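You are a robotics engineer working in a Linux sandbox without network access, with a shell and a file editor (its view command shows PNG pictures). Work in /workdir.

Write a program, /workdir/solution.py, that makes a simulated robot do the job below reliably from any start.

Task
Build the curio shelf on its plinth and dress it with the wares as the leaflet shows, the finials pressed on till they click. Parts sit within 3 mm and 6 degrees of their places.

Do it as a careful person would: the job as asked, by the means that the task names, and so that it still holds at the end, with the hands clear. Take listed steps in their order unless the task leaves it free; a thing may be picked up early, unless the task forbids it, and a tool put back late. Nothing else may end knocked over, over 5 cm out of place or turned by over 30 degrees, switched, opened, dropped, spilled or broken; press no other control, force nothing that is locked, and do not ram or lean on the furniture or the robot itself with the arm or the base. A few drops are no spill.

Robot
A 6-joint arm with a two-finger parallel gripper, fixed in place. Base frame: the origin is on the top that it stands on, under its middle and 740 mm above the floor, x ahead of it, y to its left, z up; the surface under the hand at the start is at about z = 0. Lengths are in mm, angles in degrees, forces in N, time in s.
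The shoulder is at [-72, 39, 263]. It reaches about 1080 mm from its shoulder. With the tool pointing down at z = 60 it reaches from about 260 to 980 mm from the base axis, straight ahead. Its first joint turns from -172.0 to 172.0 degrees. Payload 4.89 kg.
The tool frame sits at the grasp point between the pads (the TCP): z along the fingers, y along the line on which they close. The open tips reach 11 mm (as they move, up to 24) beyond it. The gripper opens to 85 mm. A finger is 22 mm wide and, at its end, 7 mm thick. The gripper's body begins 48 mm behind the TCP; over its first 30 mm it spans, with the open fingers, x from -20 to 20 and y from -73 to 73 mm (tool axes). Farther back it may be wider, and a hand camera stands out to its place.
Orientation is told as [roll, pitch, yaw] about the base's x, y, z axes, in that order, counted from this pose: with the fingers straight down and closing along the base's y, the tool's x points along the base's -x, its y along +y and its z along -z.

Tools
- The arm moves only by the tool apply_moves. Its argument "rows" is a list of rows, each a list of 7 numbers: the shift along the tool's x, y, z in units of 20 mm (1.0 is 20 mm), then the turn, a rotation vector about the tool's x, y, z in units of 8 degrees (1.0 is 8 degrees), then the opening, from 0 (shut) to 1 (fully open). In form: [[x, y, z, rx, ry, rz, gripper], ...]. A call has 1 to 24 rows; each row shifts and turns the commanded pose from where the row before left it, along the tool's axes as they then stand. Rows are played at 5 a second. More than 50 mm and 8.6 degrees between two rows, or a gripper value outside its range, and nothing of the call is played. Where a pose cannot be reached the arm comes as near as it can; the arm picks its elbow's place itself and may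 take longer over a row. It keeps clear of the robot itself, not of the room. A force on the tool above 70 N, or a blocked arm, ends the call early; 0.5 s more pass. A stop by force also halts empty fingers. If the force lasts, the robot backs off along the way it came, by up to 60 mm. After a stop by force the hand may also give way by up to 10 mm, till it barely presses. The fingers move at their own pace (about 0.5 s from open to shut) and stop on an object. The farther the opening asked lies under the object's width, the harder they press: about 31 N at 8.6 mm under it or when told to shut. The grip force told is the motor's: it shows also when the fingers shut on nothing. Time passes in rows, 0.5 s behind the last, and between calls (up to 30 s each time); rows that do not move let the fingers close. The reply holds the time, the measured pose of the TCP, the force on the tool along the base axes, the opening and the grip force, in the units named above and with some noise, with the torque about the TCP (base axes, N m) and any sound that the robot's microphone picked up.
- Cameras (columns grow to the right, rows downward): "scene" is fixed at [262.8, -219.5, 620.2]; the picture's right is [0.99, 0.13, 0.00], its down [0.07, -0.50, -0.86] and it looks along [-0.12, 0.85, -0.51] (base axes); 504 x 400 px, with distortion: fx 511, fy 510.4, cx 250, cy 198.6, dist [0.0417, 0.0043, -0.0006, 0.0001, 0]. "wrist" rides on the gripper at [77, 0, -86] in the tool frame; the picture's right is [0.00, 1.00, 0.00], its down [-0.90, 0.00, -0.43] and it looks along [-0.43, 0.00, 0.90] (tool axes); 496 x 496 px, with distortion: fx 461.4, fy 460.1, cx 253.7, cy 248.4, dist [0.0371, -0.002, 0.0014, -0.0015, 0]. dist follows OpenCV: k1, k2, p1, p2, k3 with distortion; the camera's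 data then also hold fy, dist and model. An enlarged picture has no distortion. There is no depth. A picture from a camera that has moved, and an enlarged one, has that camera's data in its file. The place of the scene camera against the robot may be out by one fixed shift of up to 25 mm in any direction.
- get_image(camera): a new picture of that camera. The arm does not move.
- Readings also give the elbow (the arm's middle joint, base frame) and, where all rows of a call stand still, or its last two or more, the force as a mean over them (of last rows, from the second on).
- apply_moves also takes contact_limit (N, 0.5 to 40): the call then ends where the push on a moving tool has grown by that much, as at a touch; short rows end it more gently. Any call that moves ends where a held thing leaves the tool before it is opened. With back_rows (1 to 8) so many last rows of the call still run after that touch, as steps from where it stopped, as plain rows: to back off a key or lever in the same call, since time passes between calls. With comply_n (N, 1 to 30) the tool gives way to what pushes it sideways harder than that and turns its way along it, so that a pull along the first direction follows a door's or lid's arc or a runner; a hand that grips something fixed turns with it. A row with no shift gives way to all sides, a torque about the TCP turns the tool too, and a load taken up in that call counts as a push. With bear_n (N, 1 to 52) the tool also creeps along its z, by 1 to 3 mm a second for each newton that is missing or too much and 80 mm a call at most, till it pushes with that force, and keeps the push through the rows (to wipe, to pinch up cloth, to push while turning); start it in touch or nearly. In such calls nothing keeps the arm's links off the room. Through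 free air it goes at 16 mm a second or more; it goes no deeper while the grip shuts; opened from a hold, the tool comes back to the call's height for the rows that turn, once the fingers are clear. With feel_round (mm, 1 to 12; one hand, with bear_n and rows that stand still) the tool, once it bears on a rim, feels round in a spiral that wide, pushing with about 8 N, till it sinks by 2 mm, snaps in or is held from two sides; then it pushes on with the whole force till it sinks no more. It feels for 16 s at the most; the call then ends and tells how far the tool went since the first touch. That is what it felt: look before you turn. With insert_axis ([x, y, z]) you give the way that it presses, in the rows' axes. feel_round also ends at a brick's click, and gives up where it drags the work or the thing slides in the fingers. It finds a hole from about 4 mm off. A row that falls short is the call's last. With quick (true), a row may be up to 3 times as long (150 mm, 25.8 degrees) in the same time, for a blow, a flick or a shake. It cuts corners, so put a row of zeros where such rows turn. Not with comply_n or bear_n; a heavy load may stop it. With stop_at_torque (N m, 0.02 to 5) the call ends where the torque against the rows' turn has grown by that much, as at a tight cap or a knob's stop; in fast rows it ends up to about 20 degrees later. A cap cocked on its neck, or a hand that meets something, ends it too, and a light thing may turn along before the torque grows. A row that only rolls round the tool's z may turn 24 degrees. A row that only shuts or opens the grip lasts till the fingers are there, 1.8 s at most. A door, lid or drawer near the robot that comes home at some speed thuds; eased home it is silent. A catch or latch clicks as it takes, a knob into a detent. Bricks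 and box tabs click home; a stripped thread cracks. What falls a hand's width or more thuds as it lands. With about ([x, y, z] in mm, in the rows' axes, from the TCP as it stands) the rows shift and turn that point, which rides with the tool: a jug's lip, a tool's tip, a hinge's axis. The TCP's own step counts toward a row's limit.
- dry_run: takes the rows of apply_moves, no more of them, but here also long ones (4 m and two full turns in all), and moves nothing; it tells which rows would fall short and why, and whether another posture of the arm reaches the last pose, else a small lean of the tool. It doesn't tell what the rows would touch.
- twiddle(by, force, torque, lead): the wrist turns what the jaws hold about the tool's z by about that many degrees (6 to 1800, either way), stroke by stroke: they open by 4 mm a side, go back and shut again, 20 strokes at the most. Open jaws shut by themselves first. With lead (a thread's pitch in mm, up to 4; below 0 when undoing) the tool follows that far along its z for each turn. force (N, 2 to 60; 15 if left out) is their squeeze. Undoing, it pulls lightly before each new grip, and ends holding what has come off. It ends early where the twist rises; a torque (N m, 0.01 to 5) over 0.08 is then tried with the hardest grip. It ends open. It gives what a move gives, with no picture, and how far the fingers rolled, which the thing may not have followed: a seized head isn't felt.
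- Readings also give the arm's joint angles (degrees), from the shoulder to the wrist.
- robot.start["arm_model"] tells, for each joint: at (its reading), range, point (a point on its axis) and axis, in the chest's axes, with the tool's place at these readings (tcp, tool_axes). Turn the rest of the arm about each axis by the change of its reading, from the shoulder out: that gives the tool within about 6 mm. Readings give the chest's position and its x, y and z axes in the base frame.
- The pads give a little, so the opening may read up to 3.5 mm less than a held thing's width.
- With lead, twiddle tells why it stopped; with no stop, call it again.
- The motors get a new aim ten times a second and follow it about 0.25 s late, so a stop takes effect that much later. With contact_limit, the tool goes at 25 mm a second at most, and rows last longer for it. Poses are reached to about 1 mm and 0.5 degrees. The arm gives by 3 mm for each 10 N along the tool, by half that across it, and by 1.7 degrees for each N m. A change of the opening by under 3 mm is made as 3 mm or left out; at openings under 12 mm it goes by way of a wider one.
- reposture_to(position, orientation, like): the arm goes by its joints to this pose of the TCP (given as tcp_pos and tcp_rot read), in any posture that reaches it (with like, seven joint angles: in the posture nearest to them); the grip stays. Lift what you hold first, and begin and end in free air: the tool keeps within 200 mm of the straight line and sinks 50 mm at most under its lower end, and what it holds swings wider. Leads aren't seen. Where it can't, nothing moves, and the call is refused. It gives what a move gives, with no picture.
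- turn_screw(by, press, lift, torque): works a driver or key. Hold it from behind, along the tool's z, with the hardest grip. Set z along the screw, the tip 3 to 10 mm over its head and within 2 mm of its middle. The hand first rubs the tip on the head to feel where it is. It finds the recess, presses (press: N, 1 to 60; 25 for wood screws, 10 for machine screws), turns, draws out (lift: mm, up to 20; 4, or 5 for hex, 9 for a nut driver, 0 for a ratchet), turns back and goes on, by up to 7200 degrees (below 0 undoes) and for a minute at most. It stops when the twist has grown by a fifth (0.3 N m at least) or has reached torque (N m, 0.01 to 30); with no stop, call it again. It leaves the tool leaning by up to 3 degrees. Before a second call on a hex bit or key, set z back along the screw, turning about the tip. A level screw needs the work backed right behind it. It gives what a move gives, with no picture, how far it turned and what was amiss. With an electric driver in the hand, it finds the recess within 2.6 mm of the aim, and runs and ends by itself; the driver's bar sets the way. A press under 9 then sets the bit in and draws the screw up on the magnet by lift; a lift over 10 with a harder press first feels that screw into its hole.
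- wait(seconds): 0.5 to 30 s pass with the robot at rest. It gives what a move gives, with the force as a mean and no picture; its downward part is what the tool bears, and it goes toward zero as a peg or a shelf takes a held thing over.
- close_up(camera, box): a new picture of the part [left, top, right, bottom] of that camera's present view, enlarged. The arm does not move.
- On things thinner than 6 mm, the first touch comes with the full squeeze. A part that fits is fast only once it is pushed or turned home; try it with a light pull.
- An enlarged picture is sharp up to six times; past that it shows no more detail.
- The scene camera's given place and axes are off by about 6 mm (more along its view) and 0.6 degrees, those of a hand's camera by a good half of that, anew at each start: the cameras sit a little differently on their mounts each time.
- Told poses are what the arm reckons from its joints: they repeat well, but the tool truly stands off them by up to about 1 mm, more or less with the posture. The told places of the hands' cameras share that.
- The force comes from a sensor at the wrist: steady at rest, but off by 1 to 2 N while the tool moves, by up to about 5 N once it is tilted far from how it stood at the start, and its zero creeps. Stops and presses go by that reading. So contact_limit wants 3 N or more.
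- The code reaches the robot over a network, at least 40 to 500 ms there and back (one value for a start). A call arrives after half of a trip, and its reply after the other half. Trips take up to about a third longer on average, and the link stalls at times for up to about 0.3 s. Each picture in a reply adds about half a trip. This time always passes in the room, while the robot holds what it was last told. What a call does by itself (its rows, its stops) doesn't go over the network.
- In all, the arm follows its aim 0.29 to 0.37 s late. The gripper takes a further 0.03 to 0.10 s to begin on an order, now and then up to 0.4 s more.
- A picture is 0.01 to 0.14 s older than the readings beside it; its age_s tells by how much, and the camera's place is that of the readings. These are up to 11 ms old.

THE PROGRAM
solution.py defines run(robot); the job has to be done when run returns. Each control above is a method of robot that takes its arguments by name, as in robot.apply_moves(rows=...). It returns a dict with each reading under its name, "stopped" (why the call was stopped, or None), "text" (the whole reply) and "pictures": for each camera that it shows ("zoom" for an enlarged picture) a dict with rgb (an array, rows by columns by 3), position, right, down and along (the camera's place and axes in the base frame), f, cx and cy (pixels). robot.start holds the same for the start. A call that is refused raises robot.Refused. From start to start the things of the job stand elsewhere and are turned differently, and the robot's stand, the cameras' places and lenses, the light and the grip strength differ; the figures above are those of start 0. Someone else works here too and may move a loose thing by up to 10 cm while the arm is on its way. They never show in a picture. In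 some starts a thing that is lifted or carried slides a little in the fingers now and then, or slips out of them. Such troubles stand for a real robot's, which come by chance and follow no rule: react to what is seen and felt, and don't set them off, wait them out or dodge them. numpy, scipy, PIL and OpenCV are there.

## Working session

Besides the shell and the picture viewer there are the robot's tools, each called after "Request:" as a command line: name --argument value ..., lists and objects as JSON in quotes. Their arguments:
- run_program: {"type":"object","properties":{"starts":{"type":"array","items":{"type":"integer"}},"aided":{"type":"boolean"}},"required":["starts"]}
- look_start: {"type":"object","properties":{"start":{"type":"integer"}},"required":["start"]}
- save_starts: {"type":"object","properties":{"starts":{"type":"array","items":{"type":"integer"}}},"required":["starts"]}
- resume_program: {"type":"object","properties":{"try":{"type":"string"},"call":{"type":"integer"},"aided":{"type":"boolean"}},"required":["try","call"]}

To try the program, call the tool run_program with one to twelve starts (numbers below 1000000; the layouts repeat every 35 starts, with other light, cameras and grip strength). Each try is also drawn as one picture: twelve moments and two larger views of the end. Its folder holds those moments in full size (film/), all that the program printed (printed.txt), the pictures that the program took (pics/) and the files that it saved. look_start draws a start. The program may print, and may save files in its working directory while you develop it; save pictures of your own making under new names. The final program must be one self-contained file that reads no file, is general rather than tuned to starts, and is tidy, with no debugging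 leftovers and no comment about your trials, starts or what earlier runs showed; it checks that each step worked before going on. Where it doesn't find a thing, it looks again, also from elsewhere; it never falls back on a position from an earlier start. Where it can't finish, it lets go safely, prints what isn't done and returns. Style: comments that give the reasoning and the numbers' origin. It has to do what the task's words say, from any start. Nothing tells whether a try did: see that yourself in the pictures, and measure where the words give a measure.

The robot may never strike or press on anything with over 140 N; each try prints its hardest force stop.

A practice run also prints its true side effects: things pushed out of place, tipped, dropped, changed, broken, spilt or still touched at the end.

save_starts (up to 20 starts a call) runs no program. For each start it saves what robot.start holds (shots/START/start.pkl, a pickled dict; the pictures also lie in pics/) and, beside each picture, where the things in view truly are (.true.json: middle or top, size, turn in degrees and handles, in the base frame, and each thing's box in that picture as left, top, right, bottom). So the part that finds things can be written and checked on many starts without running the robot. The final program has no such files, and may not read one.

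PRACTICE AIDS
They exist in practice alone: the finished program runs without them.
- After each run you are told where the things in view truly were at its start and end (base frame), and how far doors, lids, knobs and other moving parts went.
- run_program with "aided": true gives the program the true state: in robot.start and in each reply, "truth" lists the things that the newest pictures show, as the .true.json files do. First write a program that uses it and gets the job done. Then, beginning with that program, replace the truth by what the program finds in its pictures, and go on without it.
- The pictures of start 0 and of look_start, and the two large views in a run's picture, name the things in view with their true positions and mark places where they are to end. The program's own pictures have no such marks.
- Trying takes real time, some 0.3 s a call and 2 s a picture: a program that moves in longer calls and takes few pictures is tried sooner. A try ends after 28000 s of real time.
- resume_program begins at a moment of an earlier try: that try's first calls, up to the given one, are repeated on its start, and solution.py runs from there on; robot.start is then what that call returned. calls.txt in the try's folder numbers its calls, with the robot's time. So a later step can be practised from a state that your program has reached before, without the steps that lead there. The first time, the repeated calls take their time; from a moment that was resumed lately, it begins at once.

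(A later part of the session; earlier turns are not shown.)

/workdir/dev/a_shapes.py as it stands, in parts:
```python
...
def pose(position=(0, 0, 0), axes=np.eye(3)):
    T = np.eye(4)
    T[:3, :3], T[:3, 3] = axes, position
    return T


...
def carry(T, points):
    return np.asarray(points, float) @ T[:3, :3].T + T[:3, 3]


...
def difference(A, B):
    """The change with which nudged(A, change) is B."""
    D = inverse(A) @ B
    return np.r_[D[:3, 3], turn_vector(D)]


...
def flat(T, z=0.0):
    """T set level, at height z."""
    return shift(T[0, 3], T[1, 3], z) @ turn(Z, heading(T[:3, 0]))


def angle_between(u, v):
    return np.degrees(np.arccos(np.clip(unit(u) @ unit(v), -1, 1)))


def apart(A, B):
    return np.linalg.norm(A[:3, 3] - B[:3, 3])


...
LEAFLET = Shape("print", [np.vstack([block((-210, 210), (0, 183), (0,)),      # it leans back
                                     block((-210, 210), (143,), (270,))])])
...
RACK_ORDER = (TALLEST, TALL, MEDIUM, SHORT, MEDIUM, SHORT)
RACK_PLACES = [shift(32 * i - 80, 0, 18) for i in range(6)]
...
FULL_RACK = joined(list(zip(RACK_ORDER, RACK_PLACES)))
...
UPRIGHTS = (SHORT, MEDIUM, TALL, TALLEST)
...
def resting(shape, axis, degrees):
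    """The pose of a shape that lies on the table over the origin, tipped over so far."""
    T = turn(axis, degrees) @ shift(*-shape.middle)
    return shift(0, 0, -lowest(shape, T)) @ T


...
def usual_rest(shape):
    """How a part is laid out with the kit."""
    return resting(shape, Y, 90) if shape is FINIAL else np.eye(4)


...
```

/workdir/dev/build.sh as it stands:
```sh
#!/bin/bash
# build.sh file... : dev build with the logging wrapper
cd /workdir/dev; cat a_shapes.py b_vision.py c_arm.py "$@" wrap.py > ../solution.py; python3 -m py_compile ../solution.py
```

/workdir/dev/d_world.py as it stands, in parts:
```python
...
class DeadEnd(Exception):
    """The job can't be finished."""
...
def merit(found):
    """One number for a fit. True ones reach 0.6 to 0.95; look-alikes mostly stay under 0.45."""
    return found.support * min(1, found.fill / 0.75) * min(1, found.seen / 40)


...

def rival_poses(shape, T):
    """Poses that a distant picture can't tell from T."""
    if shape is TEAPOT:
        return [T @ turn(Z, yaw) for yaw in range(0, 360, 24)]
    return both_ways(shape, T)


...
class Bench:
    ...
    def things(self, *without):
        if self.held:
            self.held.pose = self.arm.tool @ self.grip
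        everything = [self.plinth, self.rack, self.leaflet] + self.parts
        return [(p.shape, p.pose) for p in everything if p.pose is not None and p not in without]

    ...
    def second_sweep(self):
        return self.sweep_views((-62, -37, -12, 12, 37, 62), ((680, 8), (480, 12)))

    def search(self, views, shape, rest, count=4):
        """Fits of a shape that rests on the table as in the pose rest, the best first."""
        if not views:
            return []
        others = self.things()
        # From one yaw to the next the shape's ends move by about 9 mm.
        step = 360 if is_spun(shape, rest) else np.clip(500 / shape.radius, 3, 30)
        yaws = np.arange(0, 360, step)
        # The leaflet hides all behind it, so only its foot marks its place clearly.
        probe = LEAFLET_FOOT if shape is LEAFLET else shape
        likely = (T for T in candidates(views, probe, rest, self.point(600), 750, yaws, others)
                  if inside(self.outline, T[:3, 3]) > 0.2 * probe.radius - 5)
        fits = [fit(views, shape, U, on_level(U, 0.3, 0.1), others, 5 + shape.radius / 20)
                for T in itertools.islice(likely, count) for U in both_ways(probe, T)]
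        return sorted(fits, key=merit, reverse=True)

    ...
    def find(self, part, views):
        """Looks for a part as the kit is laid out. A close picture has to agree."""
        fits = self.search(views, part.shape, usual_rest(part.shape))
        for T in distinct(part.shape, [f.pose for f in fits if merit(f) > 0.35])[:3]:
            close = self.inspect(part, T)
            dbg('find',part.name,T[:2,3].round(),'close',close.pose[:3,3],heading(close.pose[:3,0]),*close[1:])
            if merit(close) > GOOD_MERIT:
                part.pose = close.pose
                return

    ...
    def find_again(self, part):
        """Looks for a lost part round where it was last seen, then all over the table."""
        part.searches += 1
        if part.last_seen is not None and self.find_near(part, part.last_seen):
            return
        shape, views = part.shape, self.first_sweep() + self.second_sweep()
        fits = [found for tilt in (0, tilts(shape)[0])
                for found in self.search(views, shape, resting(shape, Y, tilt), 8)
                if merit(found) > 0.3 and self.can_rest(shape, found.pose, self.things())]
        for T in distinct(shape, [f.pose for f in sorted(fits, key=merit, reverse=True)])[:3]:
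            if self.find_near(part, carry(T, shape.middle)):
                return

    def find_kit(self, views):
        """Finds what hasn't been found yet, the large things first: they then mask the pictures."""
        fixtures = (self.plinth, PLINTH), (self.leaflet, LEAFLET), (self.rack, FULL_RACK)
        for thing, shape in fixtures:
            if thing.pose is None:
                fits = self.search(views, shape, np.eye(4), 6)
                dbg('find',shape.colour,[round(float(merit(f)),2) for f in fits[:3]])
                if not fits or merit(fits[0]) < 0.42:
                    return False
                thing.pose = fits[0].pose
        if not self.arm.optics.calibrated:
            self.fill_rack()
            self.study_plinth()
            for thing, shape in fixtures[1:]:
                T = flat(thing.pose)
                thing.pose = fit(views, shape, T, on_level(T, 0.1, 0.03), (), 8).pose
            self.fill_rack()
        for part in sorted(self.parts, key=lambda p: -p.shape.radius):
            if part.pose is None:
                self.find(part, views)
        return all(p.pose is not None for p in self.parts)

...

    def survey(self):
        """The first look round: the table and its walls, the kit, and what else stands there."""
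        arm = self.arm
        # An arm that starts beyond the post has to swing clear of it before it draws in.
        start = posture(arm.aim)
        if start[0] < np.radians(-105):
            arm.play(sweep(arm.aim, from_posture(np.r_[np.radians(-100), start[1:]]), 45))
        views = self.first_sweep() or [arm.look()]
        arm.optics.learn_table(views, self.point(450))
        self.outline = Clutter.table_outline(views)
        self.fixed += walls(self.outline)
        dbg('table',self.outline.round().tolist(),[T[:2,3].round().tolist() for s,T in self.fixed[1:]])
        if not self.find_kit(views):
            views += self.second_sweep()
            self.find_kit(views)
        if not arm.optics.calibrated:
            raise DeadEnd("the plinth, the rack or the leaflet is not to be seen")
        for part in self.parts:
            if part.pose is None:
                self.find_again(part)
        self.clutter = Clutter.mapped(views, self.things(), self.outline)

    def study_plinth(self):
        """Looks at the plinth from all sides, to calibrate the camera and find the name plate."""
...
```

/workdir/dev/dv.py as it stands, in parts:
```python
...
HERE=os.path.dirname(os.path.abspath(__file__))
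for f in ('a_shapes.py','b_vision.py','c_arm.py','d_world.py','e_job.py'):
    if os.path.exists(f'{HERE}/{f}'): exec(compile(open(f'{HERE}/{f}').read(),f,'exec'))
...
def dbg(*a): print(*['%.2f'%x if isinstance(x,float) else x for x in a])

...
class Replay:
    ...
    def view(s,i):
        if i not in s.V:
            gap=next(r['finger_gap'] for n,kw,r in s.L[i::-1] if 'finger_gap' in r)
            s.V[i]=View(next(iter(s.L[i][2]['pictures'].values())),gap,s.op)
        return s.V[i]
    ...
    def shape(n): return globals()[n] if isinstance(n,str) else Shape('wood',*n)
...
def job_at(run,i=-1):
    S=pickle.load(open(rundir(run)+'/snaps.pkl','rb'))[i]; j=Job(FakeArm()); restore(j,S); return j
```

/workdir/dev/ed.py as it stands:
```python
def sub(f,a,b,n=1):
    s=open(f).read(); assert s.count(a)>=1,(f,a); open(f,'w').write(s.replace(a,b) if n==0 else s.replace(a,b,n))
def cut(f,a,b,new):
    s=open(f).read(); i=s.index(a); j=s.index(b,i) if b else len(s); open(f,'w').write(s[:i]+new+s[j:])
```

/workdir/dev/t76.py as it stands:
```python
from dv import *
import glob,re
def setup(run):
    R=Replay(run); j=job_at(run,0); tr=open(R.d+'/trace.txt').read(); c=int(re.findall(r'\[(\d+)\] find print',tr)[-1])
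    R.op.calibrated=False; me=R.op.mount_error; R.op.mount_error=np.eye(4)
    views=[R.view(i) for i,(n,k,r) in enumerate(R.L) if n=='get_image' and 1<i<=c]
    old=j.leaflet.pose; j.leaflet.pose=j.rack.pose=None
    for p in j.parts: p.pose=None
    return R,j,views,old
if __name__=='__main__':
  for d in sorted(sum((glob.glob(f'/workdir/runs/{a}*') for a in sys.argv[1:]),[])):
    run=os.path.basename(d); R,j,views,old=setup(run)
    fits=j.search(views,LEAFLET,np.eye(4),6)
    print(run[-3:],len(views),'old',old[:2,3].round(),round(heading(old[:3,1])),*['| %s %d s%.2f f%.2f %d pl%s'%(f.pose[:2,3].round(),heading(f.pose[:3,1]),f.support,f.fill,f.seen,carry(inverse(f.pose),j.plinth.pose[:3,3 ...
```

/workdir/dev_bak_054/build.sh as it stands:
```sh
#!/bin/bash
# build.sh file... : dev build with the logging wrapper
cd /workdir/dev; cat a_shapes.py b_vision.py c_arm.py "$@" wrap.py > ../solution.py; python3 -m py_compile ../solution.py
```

```bash
cd /workdir/dev; cat ed.py; python3 - <<'E'
from ed import *
sub('d_world.py','''                fits = self.search(views, shape, np.eye(4), 6)
                dbg('find',shape.colour,[round(float(merit(f)),2) for f in fits[:3]])
                if not fits or merit(fits[0]) < 0.42:
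''','''                fits = self.search(views, shape, np.eye(4), 6)
                if shape is LEAFLET:    # its outline is much the same from behind
                    fits = [f for f in fits if faces(f.pose, self.plinth.pose[:3, 3])]
                dbg('find',shape.colour,[round(float(merit(f)),2) for f in fits[:3]])
                if not fits or merit(fits[0]) < 0.4:
''')
sub('d_world.py','''def rival_poses(shape, T):''','''def faces(T, point):
    """Whether a point lies before a leaflet at pose T, so that it can be read from there."""
    return angle_between(carry(inverse(T), point) * (1, 1, 0), -Y) < 55


def rival_poses(shape, T):''')
E
cat > t77.py <<'E'
from t76 import *
for d in sorted(sum((glob.glob(f'/workdir/runs/{a}*') for a in sys.argv[1:]),[])):
    run=os.path.basename(d); R,j,views,old=setup(run)
    fits=j.search(views,LEAFLET,np.eye(4),6)
    ang=lambda f: angle_between(carry(inverse(f.pose), j.plinth.pose[:3,3]) * (1, 1, 0), -Y)
    good=[f for f in fits if faces(f.pose,j.plinth.pose[:3,3])]
    print(run[-3:],len(views),'moved %.0f'%apart(old,good[0].pose) if good else 'NONE',*['| m%.2f %d a%d d%d'%(merit(f),f.seen,ang(f),apart(f.pose,good[0].pose)) for f in good[:3]],' BAD',*['| m%.2f a%d'%(merit(f),ang(f)) for f in fits if ang(f)>=55][:2],flush=True)
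E
(OMP_NUM_THREADS=1 python3 t77.py 049 054_start10 054_start11[0-3] > /tmp/a.txt 2>&1 &  OMP_NUM_THREADS=1 python3 t77.py 054_start11[4-9] 055_start12 > /tmp/b.txt 2>&1; wait); cat /tmp/a.txt /tmp/b.txt
```

```text
def sub(f,a,b,n=1):
    s=open(f).read(); assert s.count(a)>=1,(f,a); open(f,'w').write(s.replace(a,b) if n==0 else s.replace(a,b,n))
def cut(f,a,b,new):
    s=open(f).read(); i=s.index(a); j=s.index(b,i) if b else len(s); open(f,'w').write(s[:i]+new+s[j:])
100 10 moved 3 | m0.57 2901 a9 d0 | m0.38 2804 a11 d80 | m0.27 2357 a50 d181  BAD | m0.39 a91 | m0.16 a136
101 10 moved 7 | m0.54 3086 a14 d0 | m0.41 2681 a31 d80 | m0.36 3119 a4 d76  BAD | m0.47 a104 | m0.09 a58
102 8 moved 3 | m0.90 1957 a16 d0 | m0.49 1601 a28 d88 | m0.41 1085 a50 d185  BAD | m0.27 a154 | m0.13 a112
103 10 moved 2 | m0.70 2654 a11 d0 | m0.43 2691 a30 d89 | m0.35 2923 a5 d70  BAD | m0.40 a96 | m0.26 a96
104 10 moved 4 | m0.70 2933 a10 d0 | m0.56 2355 a10 d82 | m0.34 2916 a30 d90  BAD | m0.54 a91 | m0.53 a174
105 10 moved 7 | m0.81 2065 a1 d0 | m0.51 1492 a18 d89 | m0.40 2142 a17 d71  BAD | m0.32 a64 | m0.16 a124
106 8 moved 2 | m0.60 2544 a7 d0 | m0.40 2186 a3 d88 | m0.35 1308 a39 d222  BAD | m0.38 a123 | m0.28 a136
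107 8 moved 4 | m0.75 2354 a8 d0 | m0.35 2018 a4 d84 | m0.30 1381 a54 d211  BAD | m0.31 a72 | m0.24 a67
108 10 moved 2 | m0.78 3134 a13 d0 | m0.52 3158 a5 d88 | m0.42 3410 a27 d72  BAD | m0.51 a177 | m0.32 a94
109 10 moved 338 | m0.46 2574 a13 d0 | m0.42 2024 a25 d82 | m0.23 767 a31 d142  BAD | m0.47 a93 | m0.35 a88
110 10 moved 5 | m0.51 2692 a0 d0 | m0.35 2155 a20 d81 | m0.33 1033 a19 d225  BAD | m0.46 a95 | m0.34 a161
111 10 moved 5 | m0.63 2790 a25 d0 | m0.41 2260 a10 d90 | m0.30 2820 a33 d58  BAD | m0.44 a77 | m0.27 a55
112 8 moved 4 | m0.65 2297 a6 d0 | m0.44 1942 a20 d58 | m0.21 2709 a10 d70  BAD | m0.36 a55 | m0.35 a70
113 10 moved 4 | m0.88 2148 a4 d0 | m0.53 1587 a15 d88 | m0.35 2321 a20 d74  BAD | m0.47 a93 | m0.29 a58
114 8 moved 4 | m0.55 2815 a18 d0 | m0.45 2276 a4 d83 | m0.26 919 a52 d142  BAD | m0.44 a91 | m0.34 a75
115 10 moved 2 | m0.65 1916 a0 d0 | m0.46 1557 a13 d82 | m0.34 1209 a46 d188  BAD | m0.57 a88 | m0.37 a88
116 10 moved 3 | m0.74 2611 a9 d0 | m0.49 2093 a13 d88 | m0.27 823 a40 d139  BAD | m0.54 a91 | m0.50 a83
117 8 moved 4 | m0.75 2574 a12 d0 | m0.54 2197 a6 d82 | m0.36 572 a18 d622  BAD | m0.20 a134 | m0.09 a178
118 8 moved 2 | m0.77 2313 a8 d0 | m0.50 1823 a17 d59 | m0.30 708 a35 d149  BAD | m0.33 a59 | m0.20 a142
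119 10 moved 0 | m0.65 2926 a20 d0 | m0.44 2304 a7 d87 | m0.30 2841 a29 d63  BAD | m0.47 a76 | m0.09 a149
120 10 moved 3 | m0.86 3425 a15 d0 | m0.54 3116 a11 d89 | m0.41 3569 a35 d86  BAD | m0.46 a97 | m0.29 a55
121 10 moved 8 | m0.55 3100 a4 d0 | m0.42 2728 a15 d73 | m0.29 3387 a28 d99  BAD | m0.39 a177 | m0.38 a93
122 10 moved 8 | m0.57 2515 a3 d0 | m0.42 2024 a16 d82 | m0.32 1359 a35 d544  BAD | m0.34 a60 | m0.31 a91
123 8 moved 190 | m0.63 2488 a23 d0 | m0.53 1781 a33 d78 | m0.32 2401 a12 d74  BAD | m0.63 a164 | m0.37 a66
124 10 moved 4 | m0.71 2068 a4 d0 | m0.50 1759 a24 d90 | m0.32 1823 a47 d130  BAD | m0.34 a60 | m0.24 a130
125 10 moved 3 | m0.63 2022 a8 d0 | m0.43 1542 a13 d91 | m0.28 2334 a24 d72  BAD | m0.36 a58 | m0.16 a131
126 10 moved 4 | m0.64 2942 a4 d0 | m0.38 2972 a15 d78 | m0.33 2283 a45 d182  BAD | m0.27 a74 | m0.25 a151
127 10 moved 2 | m0.66 2324 a1 d0 | m0.41 1869 a17 d82 | m0.23 1392 a31 d548  BAD | m0.28 a62 | m0.16 a166
128 10 moved 4 | m0.82 2726 a1 d0 | m0.50 2218 a14 d76 | m0.29 2873 a14 d92  BAD | m0.51 a88 | m0.37 a84
129 10 moved 5 | m0.55 3423 a2 d0 | m0.42 2590 a19 d81 | m0.27 3529 a22 d75  BAD | m0.40 a96 | m0.36 a97
```

```bash
cd /workdir/dev; for r in ../runs/049_* ../runs/054_* ../runs/055_*; do grep -h "\] find wood\|\] find pine\|\] find print" $r/trace.txt | sed 's/.*find //' | tr '\n' ' '; echo; done
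```

```text
wood [0.62, 0.6, 0.32] print [0.57, 0.39, 0.38] wood [0.62, 0.43, 0.36] 
wood [0.63, 0.6, 0.39] print [0.54, 0.47, 0.41] wood [0.52, 0.42, 0.32] 
wood [0.79, 0.76, 0.47] print [0.9, 0.49, 0.41] wood [0.75, 0.49, 0.43] 
wood [0.69, 0.68, 0.43] print [0.7, 0.43, 0.4] wood [0.64, 0.44, 0.42] 
wood [0.67, 0.64, 0.43] print [0.7, 0.56, 0.54] wood [0.61, 0.49, 0.38] 
wood [0.65, 0.65, 0.47] print [0.81, 0.51, 0.4] wood [0.69, 0.44, 0.4] 
wood [0.89, 0.88, 0.52] print [0.6, 0.4, 0.38] wood [0.59, 0.46, 0.4] 
wood [0.87, 0.85, 0.54] print [0.75, 0.35, 0.31] wood [0.66, 0.45, 0.39] 
wood [0.71, 0.69, 0.41] print [0.78, 0.52, 0.51] wood [0.71, 0.44, 0.44] 
wood [0.65, 0.64, 0.36] print [0.47, 0.46, 0.42] wood [0.6, 0.45, 0.44] 
wood [0.55, 0.53, 0.3] print [0.51, 0.46, 0.35] wood [0.5, 0.39, 0.34] 
wood [0.69, 0.66, 0.44] print [0.63, 0.44, 0.41] wood [0.46, 0.38, 0.29] 
wood [0.53, 0.52, 0.36] print [0.65, 0.44, 0.36] wood [0.54, 0.5, 0.37] 
wood [0.87, 0.86, 0.5] print [0.88, 0.53, 0.47] wood [0.82, 0.54, 0.47] 
wood [0.87, 0.86, 0.52] print [0.55, 0.45, 0.44] wood [0.76, 0.51, 0.43] 
wood [0.5, 0.49, 0.33] print [0.65, 0.57, 0.46] wood [0.44, 0.38, 0.28] 
wood [0.86, 0.84, 0.52] print [0.74, 0.54, 0.5] wood [0.76, 0.52, 0.5] 
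wood [0.69, 0.69, 0.47] print [0.75, 0.54, 0.36] wood [0.65, 0.51, 0.41] 
wood [0.76, 0.74, 0.46] print [0.77, 0.5, 0.33] wood [0.7, 0.45, 0.4] 
wood [0.91, 0.88, 0.54] print [0.65, 0.47, 0.44] wood [0.74, 0.45, 0.35] 
wood [0.87, 0.86, 0.52] print [0.55, 0.46, 0.45] wood [0.76, 0.51, 0.43] 
wood [0.86, 0.84, 0.52] print [0.74, 0.54, 0.49] wood [0.77, 0.52, 0.51] 
wood [0.65, 0.64, 0.36] print [0.86, 0.54, 0.46] wood [0.62, 0.41, 0.36] 
wood [0.54, 0.54, 0.32] print [0.55, 0.42, 0.39] wood [0.48, 0.41, 0.35] 
wood [0.72, 0.71, 0.51] print [0.57, 0.42, 0.34] wood [0.62, 0.5, 0.4] 
wood [0.66, 0.63, 0.4] print [0.63, 0.63, 0.53] wood [0.58, 0.45, 0.39] 
wood [0.54, 0.53, 0.38] print [0.71, 0.5, 0.34] wood [0.55, 0.45, 0.38] 
wood [0.63, 0.63, 0.36] print [0.63, 0.43, 0.36] wood [0.57, 0.41, 0.39] 
wood [0.6, 0.59, 0.32] print [0.64, 0.38, 0.33] wood [0.67, 0.45, 0.4] 
wood [0.69, 0.68, 0.5] print [0.66, 0.41, 0.28] wood [0.58, 0.44, 0.38] 
wood [0.87, 0.83, 0.46] print [0.82, 0.51, 0.5] wood [0.75, 0.46, 0.39] 
wood [0.57, 0.55, 0.33] print [0.55, 0.42, 0.4] wood [0.56, 0.41, 0.4] 
```

```bash
cd /workdir/dev; cat > t78.py <<'E'
from dv import *
import glob,re,time
for d in sorted(sum((glob.glob(f'/workdir/runs/{a}*') for a in sys.argv[1:]),[])):
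    run=os.path.basename(d); R=Replay(run); j=job_at(run,0); tr=open(R.d+'/trace.txt').read(); c=int(re.findall(r'\[(\d+)\] find print',tr)[-1])
    R.op.calibrated=False
    views=[R.view(i) for i,(n,k,r) in enumerate(R.L) if n=='get_image' and 1<i<=c]
    R.op.calibrated=True
    oldl,oldr=j.leaflet.pose,j.rack.pose; j.leaflet.pose=j.rack.pose=None
    for p in j.parts: p.pose=None
    t=time.process_time()
    fl=[f for f in j.search(views,LEAFLET,np.eye(4),6) if faces(f.pose,j.plinth.pose[:3,3])]
    j.leaflet.pose=fl[0].pose
    fr=j.search(views,FULL_RACK,np.eye(4),6)
    print(run[-3:],'L %.0f'%apart(oldl,fl[0].pose),*['%.2f'%merit(f) for f in fl[:3]],' R %.1f %.1f'%(apart(oldr,fr[0].pose),difference(oldr,fr[0].pose)[5]),*['%.2f'%merit(f) for f in fr[:3]],'t %.1f'%(time.process_time()-t),flush=True)
E
(OMP_NUM_THREADS=1 python3 t78.py 049_start101 054_start109 054_start11[0-2] > /tmp/a.txt 2>&1 &  OMP_NUM_THREADS=1 python3 t78.py 054_start115 055_start12[1349] > /tmp/b.txt 2>&1; wait); cat /tmp/a.txt /tmp/b.txt
```

```text
101 L 1 0.80 0.55 0.46  R 0.4 0.0 0.80 0.48 0.47 t 7.5
109 L 337 0.73 0.47 0.24  R 0.2 0.0 0.78 0.52 0.47 t 6.9
110 L 0 0.72 0.47 0.19  R 0.3 -0.0 0.70 0.44 0.38 t 6.6
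111 L 0 0.75 0.54 0.39  R 0.3 -0.0 0.77 0.44 0.42 t 6.6
112 L 0 0.78 0.47 0.37  R 0.0 0.0 0.81 0.52 0.47 t 6.1
115 L 0 0.86 0.50 0.32  R 0.4 -0.0 0.75 0.45 0.44 t 6.9
121 L 0 0.69 0.40 0.31  R 0.1 -0.0 0.78 0.48 0.46 t 7.1
123 L 183 0.69 0.43 0.41  R 0.3 -0.1 0.78 0.53 0.51 t 6.2
124 L 0 0.80 0.53 0.32  R 0.7 0.0 0.85 0.47 0.46 t 6.2
129 L 0 0.72 0.47 0.35  R 0.4 0.0 0.76 0.47 0.47 t 6.8
```

```bash
cd /workdir/dev; python3 - <<'E'
from ed import *
f='d_world.py'
sub(f,'-Y) < 55','-Y) < 45')
sub(f,'''    def search(self, views, shape, rest, count=4):
        """Fits of a shape that rests on the table as in the pose rest, the best first."""
        if not views:
            return []
        others = self.things()
''','''    def search(self, views, shape, rest, others, count):
        """Fits of a shape that rests on the table as in the pose rest, the best first."""
        if not views:
            return []
''')
sub(f,'self.search(views, part.shape, usual_rest(part.shape))','self.search(views, part.shape, usual_rest(part.shape), self.things(), 4)')
sub(f,'self.search(views, shape, resting(shape, Y, tilt), 8)','self.search(views, shape, resting(shape, Y, tilt), self.things(), 8)')
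cut(f,'    def find_kit(self, views):','    def survey(self):','''    def find_fixtures(self, views):
        """Finds plinth, leaflet and full rack, and returns the merit of the poorest of the fits."""
        known, least = [], 1
        for thing in (self.plinth, self.leaflet, self.rack):
            shape = FULL_RACK if thing is self.rack else thing.shape
            if thing is not self.plinth or not self.arm.optics.calibrated:
                fits = self.search(views, shape, np.eye(4), known, 6)
                if shape is LEAFLET:    # its outline is much the same from behind
                    fits = [f for f in fits if faces(f.pose, self.plinth.pose[:3, 3])]
                dbg('find',shape.colour,[round(float(merit(f)),2) for f in fits[:3]])
                if not fits:
                    return 0
                thing.pose, least = flat(fits[0].pose), min(least, merit(fits[0]))
            known.append((shape, thing.pose))
        uprights = [p for p in self.parts if p.shape in UPRIGHTS]
        for shape, T in zip(RACK_ORDER, RACK_PLACES):
            part = next(p for p in uprights if p.shape is shape)
            part.pose = part.stand = self.rack.pose @ T
            uprights.remove(part)
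        return least

    def find_parts(self, views):
        """Finds what hasn't been found yet, the large things first: they then mask the pictures."""
        for part in sorted(self.parts, key=lambda p: -p.shape.radius):
            if part.pose is None:
                self.find(part, views)
        return all(p.pose is not None for p in self.parts)

''')
sub(f,'''        if not self.find_kit(views):
            views += self.second_sweep()
            self.find_kit(views)
        if not arm.optics.calibrated:
            raise DeadEnd("the plinth, the rack or the leaflet is not to be seen")
''','''        # True fits score from 0.45 up while the camera's mount is unknown, and 0.7 thereafter.
        if self.find_fixtures(views) < 0.42:
            views += self.second_sweep()
            if self.find_fixtures(views) < 0.25:
                raise DeadEnd("the plinth, the rack or the leaflet is not to be seen")
        self.study_plinth()
        if self.find_fixtures(views) < 0.6 or not self.find_parts(views):
            views += self.second_sweep()
            self.find_fixtures(views)
            self.find_parts(views)
''')
E
grep -n "find_kit\|fill_rack\|\.search(" *.py | grep -v "^t[0-9]"; ./build.sh d_world.py e_job.py; python3 unused.py; awk 'length>100 && !/dbg/' d_world.py e_job.py
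```

```text
d_world.py:329:        fits = self.search(views, part.shape, usual_rest(part.shape), self.things(), 4)
d_world.py:465:                for found in self.search(views, shape, resting(shape, Y, tilt), self.things(), 8)
d_world.py:477:                fits = self.search(views, shape, np.eye(4), known, 6)
final.py:5:    lines=[l.rstrip() for l in open(f).read().split('\n') if not re.search(r'\bdbg(fit|snap)?\(',l)]
p15.py:149:sub(D,'''        fits = [found for tilt in (0, tilts(shape)[0]) for found in self.search(views, shape, resting(shape, Y, tilt), 8)
p15.py:151:                for found in self.search(views, shape, resting(shape, Y, tilt), 8)
p5.py:99:sub('d_world.py','self.search(views, part.shape)[:3]','self.search(views, part.shape, usual_rest(part.shape))[:3]')
p5.py:100:sub('d_world.py','self.search(views, shape, 6)','self.search(views, shape, np.eye(4), 6)')
p5.py:101:sub('d_world.py','''        for found in self.search(self.first_sweep() + self.second_sweep(), part.shape)[:3]:
p5.py:105:        fits = [found for tilt in (0, tilts(shape)[0]) for found in self.search(views, shape, resting(shape, Y, tilt), 8)
p6.py:125:sub('d_world.py','''        for found in self.search(views, part.shape, usual_rest(part.shape))[:3]:
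p6.py:132:''','''        fits = self.search(views, part.shape, usual_rest(part.shape))
unused ['_']
undefined ['reason', 'refusal', 'trouble']
_job_init {'JOB'}
survey {'s'}
```

```bash
cd /workdir/dev; cat wrap.py; cat tr.sh; cat ok2.py; cp -r /workdir/dev /workdir/dev_bak_057 2>/dev/null; du -sh /workdir/dev_bak_057; df -h /workdir | tail -1
```

```text
# ---- DEV WRAPPER ----
import pickle, time, traceback
np.set_printoptions(precision=2,suppress=True,linewidth=200)
class Logged:
    def __init__(s,robot): s.robot=robot; s.start=robot.start; s.Refused=robot.Refused; s.log=[('start',{},s.strip(robot.start))]
    @staticmethod
    def strip(r):
        r=dict(r); r['pictures']={k:{a:b for a,b in p.items() if a!='rgb'} for k,p in r.get('pictures',{}).items()}; return r
    def __getattr__(s,name):
        def call(**kw):
            r=getattr(s.robot,name)(**kw); s.log.append((name,kw,s.strip(r))); return r
        return call
_run=run
def run(robot):
    global LOG
    LOG=Logged(robot); t0=time.time()
    try: _run(LOG)
    except BaseException: print(' | '.join(l.strip() for l in traceback.format_exc().split('\n')[3:] if '~~' not in l and '^^' not in l)[-330:])
    finally:
        dbgsnap(JOB); pickle.dump(SNAPS,open('snaps.pkl','wb'))
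        pickle.dump(LOG.log,open('log.pkl','wb')); pickle.dump(FITS,open('fits.pkl','wb')); open('trace.txt','w').write('\n'.join(TRACE))
        print('calls',len(LOG.log),'real %.0f cpu %.0f'%(time.time()-t0,time.process_time()))
TRACE=[]
def dbg(*a):
    TRACE.append('[%d] '%(len(LOG.log)-1)+' '.join('%.2f'%x if isinstance(x,float) else str(x) for x in a))
FITS=[]
def dbgname(shape):
    return next((k for k,v in globals().items() if v is shape),None) or (shape.solids,shape.rims)
def dbgfit(views,shape,start,whiten,others,reach,T):
    if len(views)<3: FITS.append(dict(call=len(LOG.log)-1,calls=[v.call for v in views],shape=dbgname(shape),start=start,whiten=whiten,others=[(dbgname(s),U) for s,U in others],reach=reach,T=T,mount=views[0].optics.mount_error,table=views[0].optics.table))
_init=View.__init__
def _view_init(s,*a): _init(s,*a); s.call=len(LOG.log)-1
View.__init__=_view_init
def snapshot(job):
    a=job.arm
    return dict(call=len(LOG.log)-1,mount=a.optics.mount_error,table=a.optics.table,aim=a.aim,tool=a.tool,gap=a.gap,opening=a.opening,offset=a.offset,
        parts=[{k:v for k,v in vars(p).items() if k not in('shape','place')} for p in job.parts+[job.plinth,job.rack,job.leaflet]],
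        held=job.parts.index(job.held) if job.held else None,grip=job.grip,outline=job.outline,bearing=job.bearing,shaken=job.shaken,
        fixed=[(s.colour,s.solids,T) for s,T in job.fixed],clutter=[(np.packbits(c.away==0),c.high[2]) for c,T in job.clutter])
def restore(job,S):
    a=job.arm; a.optics.mount_error,a.optics.table,a.optics.calibrated=S['mount'],S['table'],True
    a.aim,a.tool,a.gap,a.opening,a.offset=S['aim'],S['tool'],S['gap'],S['opening'],S['offset']
    for p,d in zip(job.parts+[job.plinth,job.rack,job.leaflet],S['parts']): vars(p).update({k:v for k,v in d.items() if k!='place'})
    job.held=None if S['held'] is None else job.parts[S['held']]; job.grip=S['grip']; job.outline=S['outline']; job.bearing=S['bearing']; job.shaken=S.get('shaken',True)
    job.fixed=[(STAND,np.eye(4))]+list(walls(job.outline))
    job.clutter=[(Clutter(np.unpackbits(b).reshape(520,520)>0,h),np.eye(4)) for b,h in S['clutter']]
SNAPS=[]
def dbgsnap(job): SNAPS.append(snapshot(job))
_jinit=Job.__init__
def _job_init(s,arm):
    global JOB
    arm.robot.start['pictures'].setdefault('scene',dict(position=[0,0,900.],along=[1,0,-1.]))
    _jinit(s,arm); JOB=s
    if RESUME:
        import base64,zlib
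        S=pickle.loads(zlib.decompress(base64.b64decode(RESUME))); s.survey=lambda: restore(s,S)
Job.__init__=_job_init
RESUME=None
#!/bin/bash
# tr.sh run [n]
tail -n ${2:-30} $(ls -d /workdir/runs/$1* | tail -1)/trace.txt | cut -c1-220
"""ok2.py RUNPREFIX... : signed final errors; plinth yaw from the program"""
import pickle,glob,sys,numpy as np,collections
np.set_printoptions(precision=1,suppress=True,linewidth=200)
PL={'medium upright':[(-120,52),(0,52)],'tallest upright':[(120,77)],'short upright':[(24,112),(52,162)],'tall upright':[(-92,137)],'long shelf board':[(-48,87)],'short shelf board':[(73,137)],'top shelf board':[(-20,191)],'show cup':[(-60,33.5),(-44,103.5),(88,153.5)],'bud vase':[(62,59.5)],'show teapot':[(-27,214)],'show teapot lid':[(-20,243.5)],'brass finial':[(-110,203.5),(70,203.5)]}
E=collections.defaultdict(list)
for d in sorted(sum((glob.glob(f'/workdir/runs/{a}*') for a in sys.argv[1:]),[])):
    L=pickle.load(open(d+'/log.pkl','rb')); T=[(i,t) for i,(n,k,r) in enumerate(L) for t in r.get('truth') or []]
    if not T: continue
    S=pickle.load(open(d+'/snaps.pkl','rb'))[-1]; M=S['parts'][-3]['pose']; ex=M[:2,0]/np.linalg.norm(M[:2,0])
    P=[t for i,t in T if t['name']=='shelf plinth'][-1]
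    for name,pl in PL.items():
        for x,z in pl:
            c=[np.array(t['centre'],float) for i,t in T if t['name']==name]
            e=[np.array([(p[:2]-P['centre'][:2])@ex-x,(p[:2]-P['centre'][:2])@(-ex[1],ex[0]),p[2]-z]) for p in c]
            e=[v for v in e if np.abs(v).max()<8]
            if e: E[name,x].append(e[-1])
for k,v in E.items():
    v=np.array(v); r=np.hypot(*v[:,:2].T); print('%-28s'%str(k),len(v),'mean',v.mean(0),'sd',v.std(0),'top',np.sort(r)[-4:])
884K	/workdir/dev_bak_057
/dev/vda        252G  7.6G   74G  10% /
```

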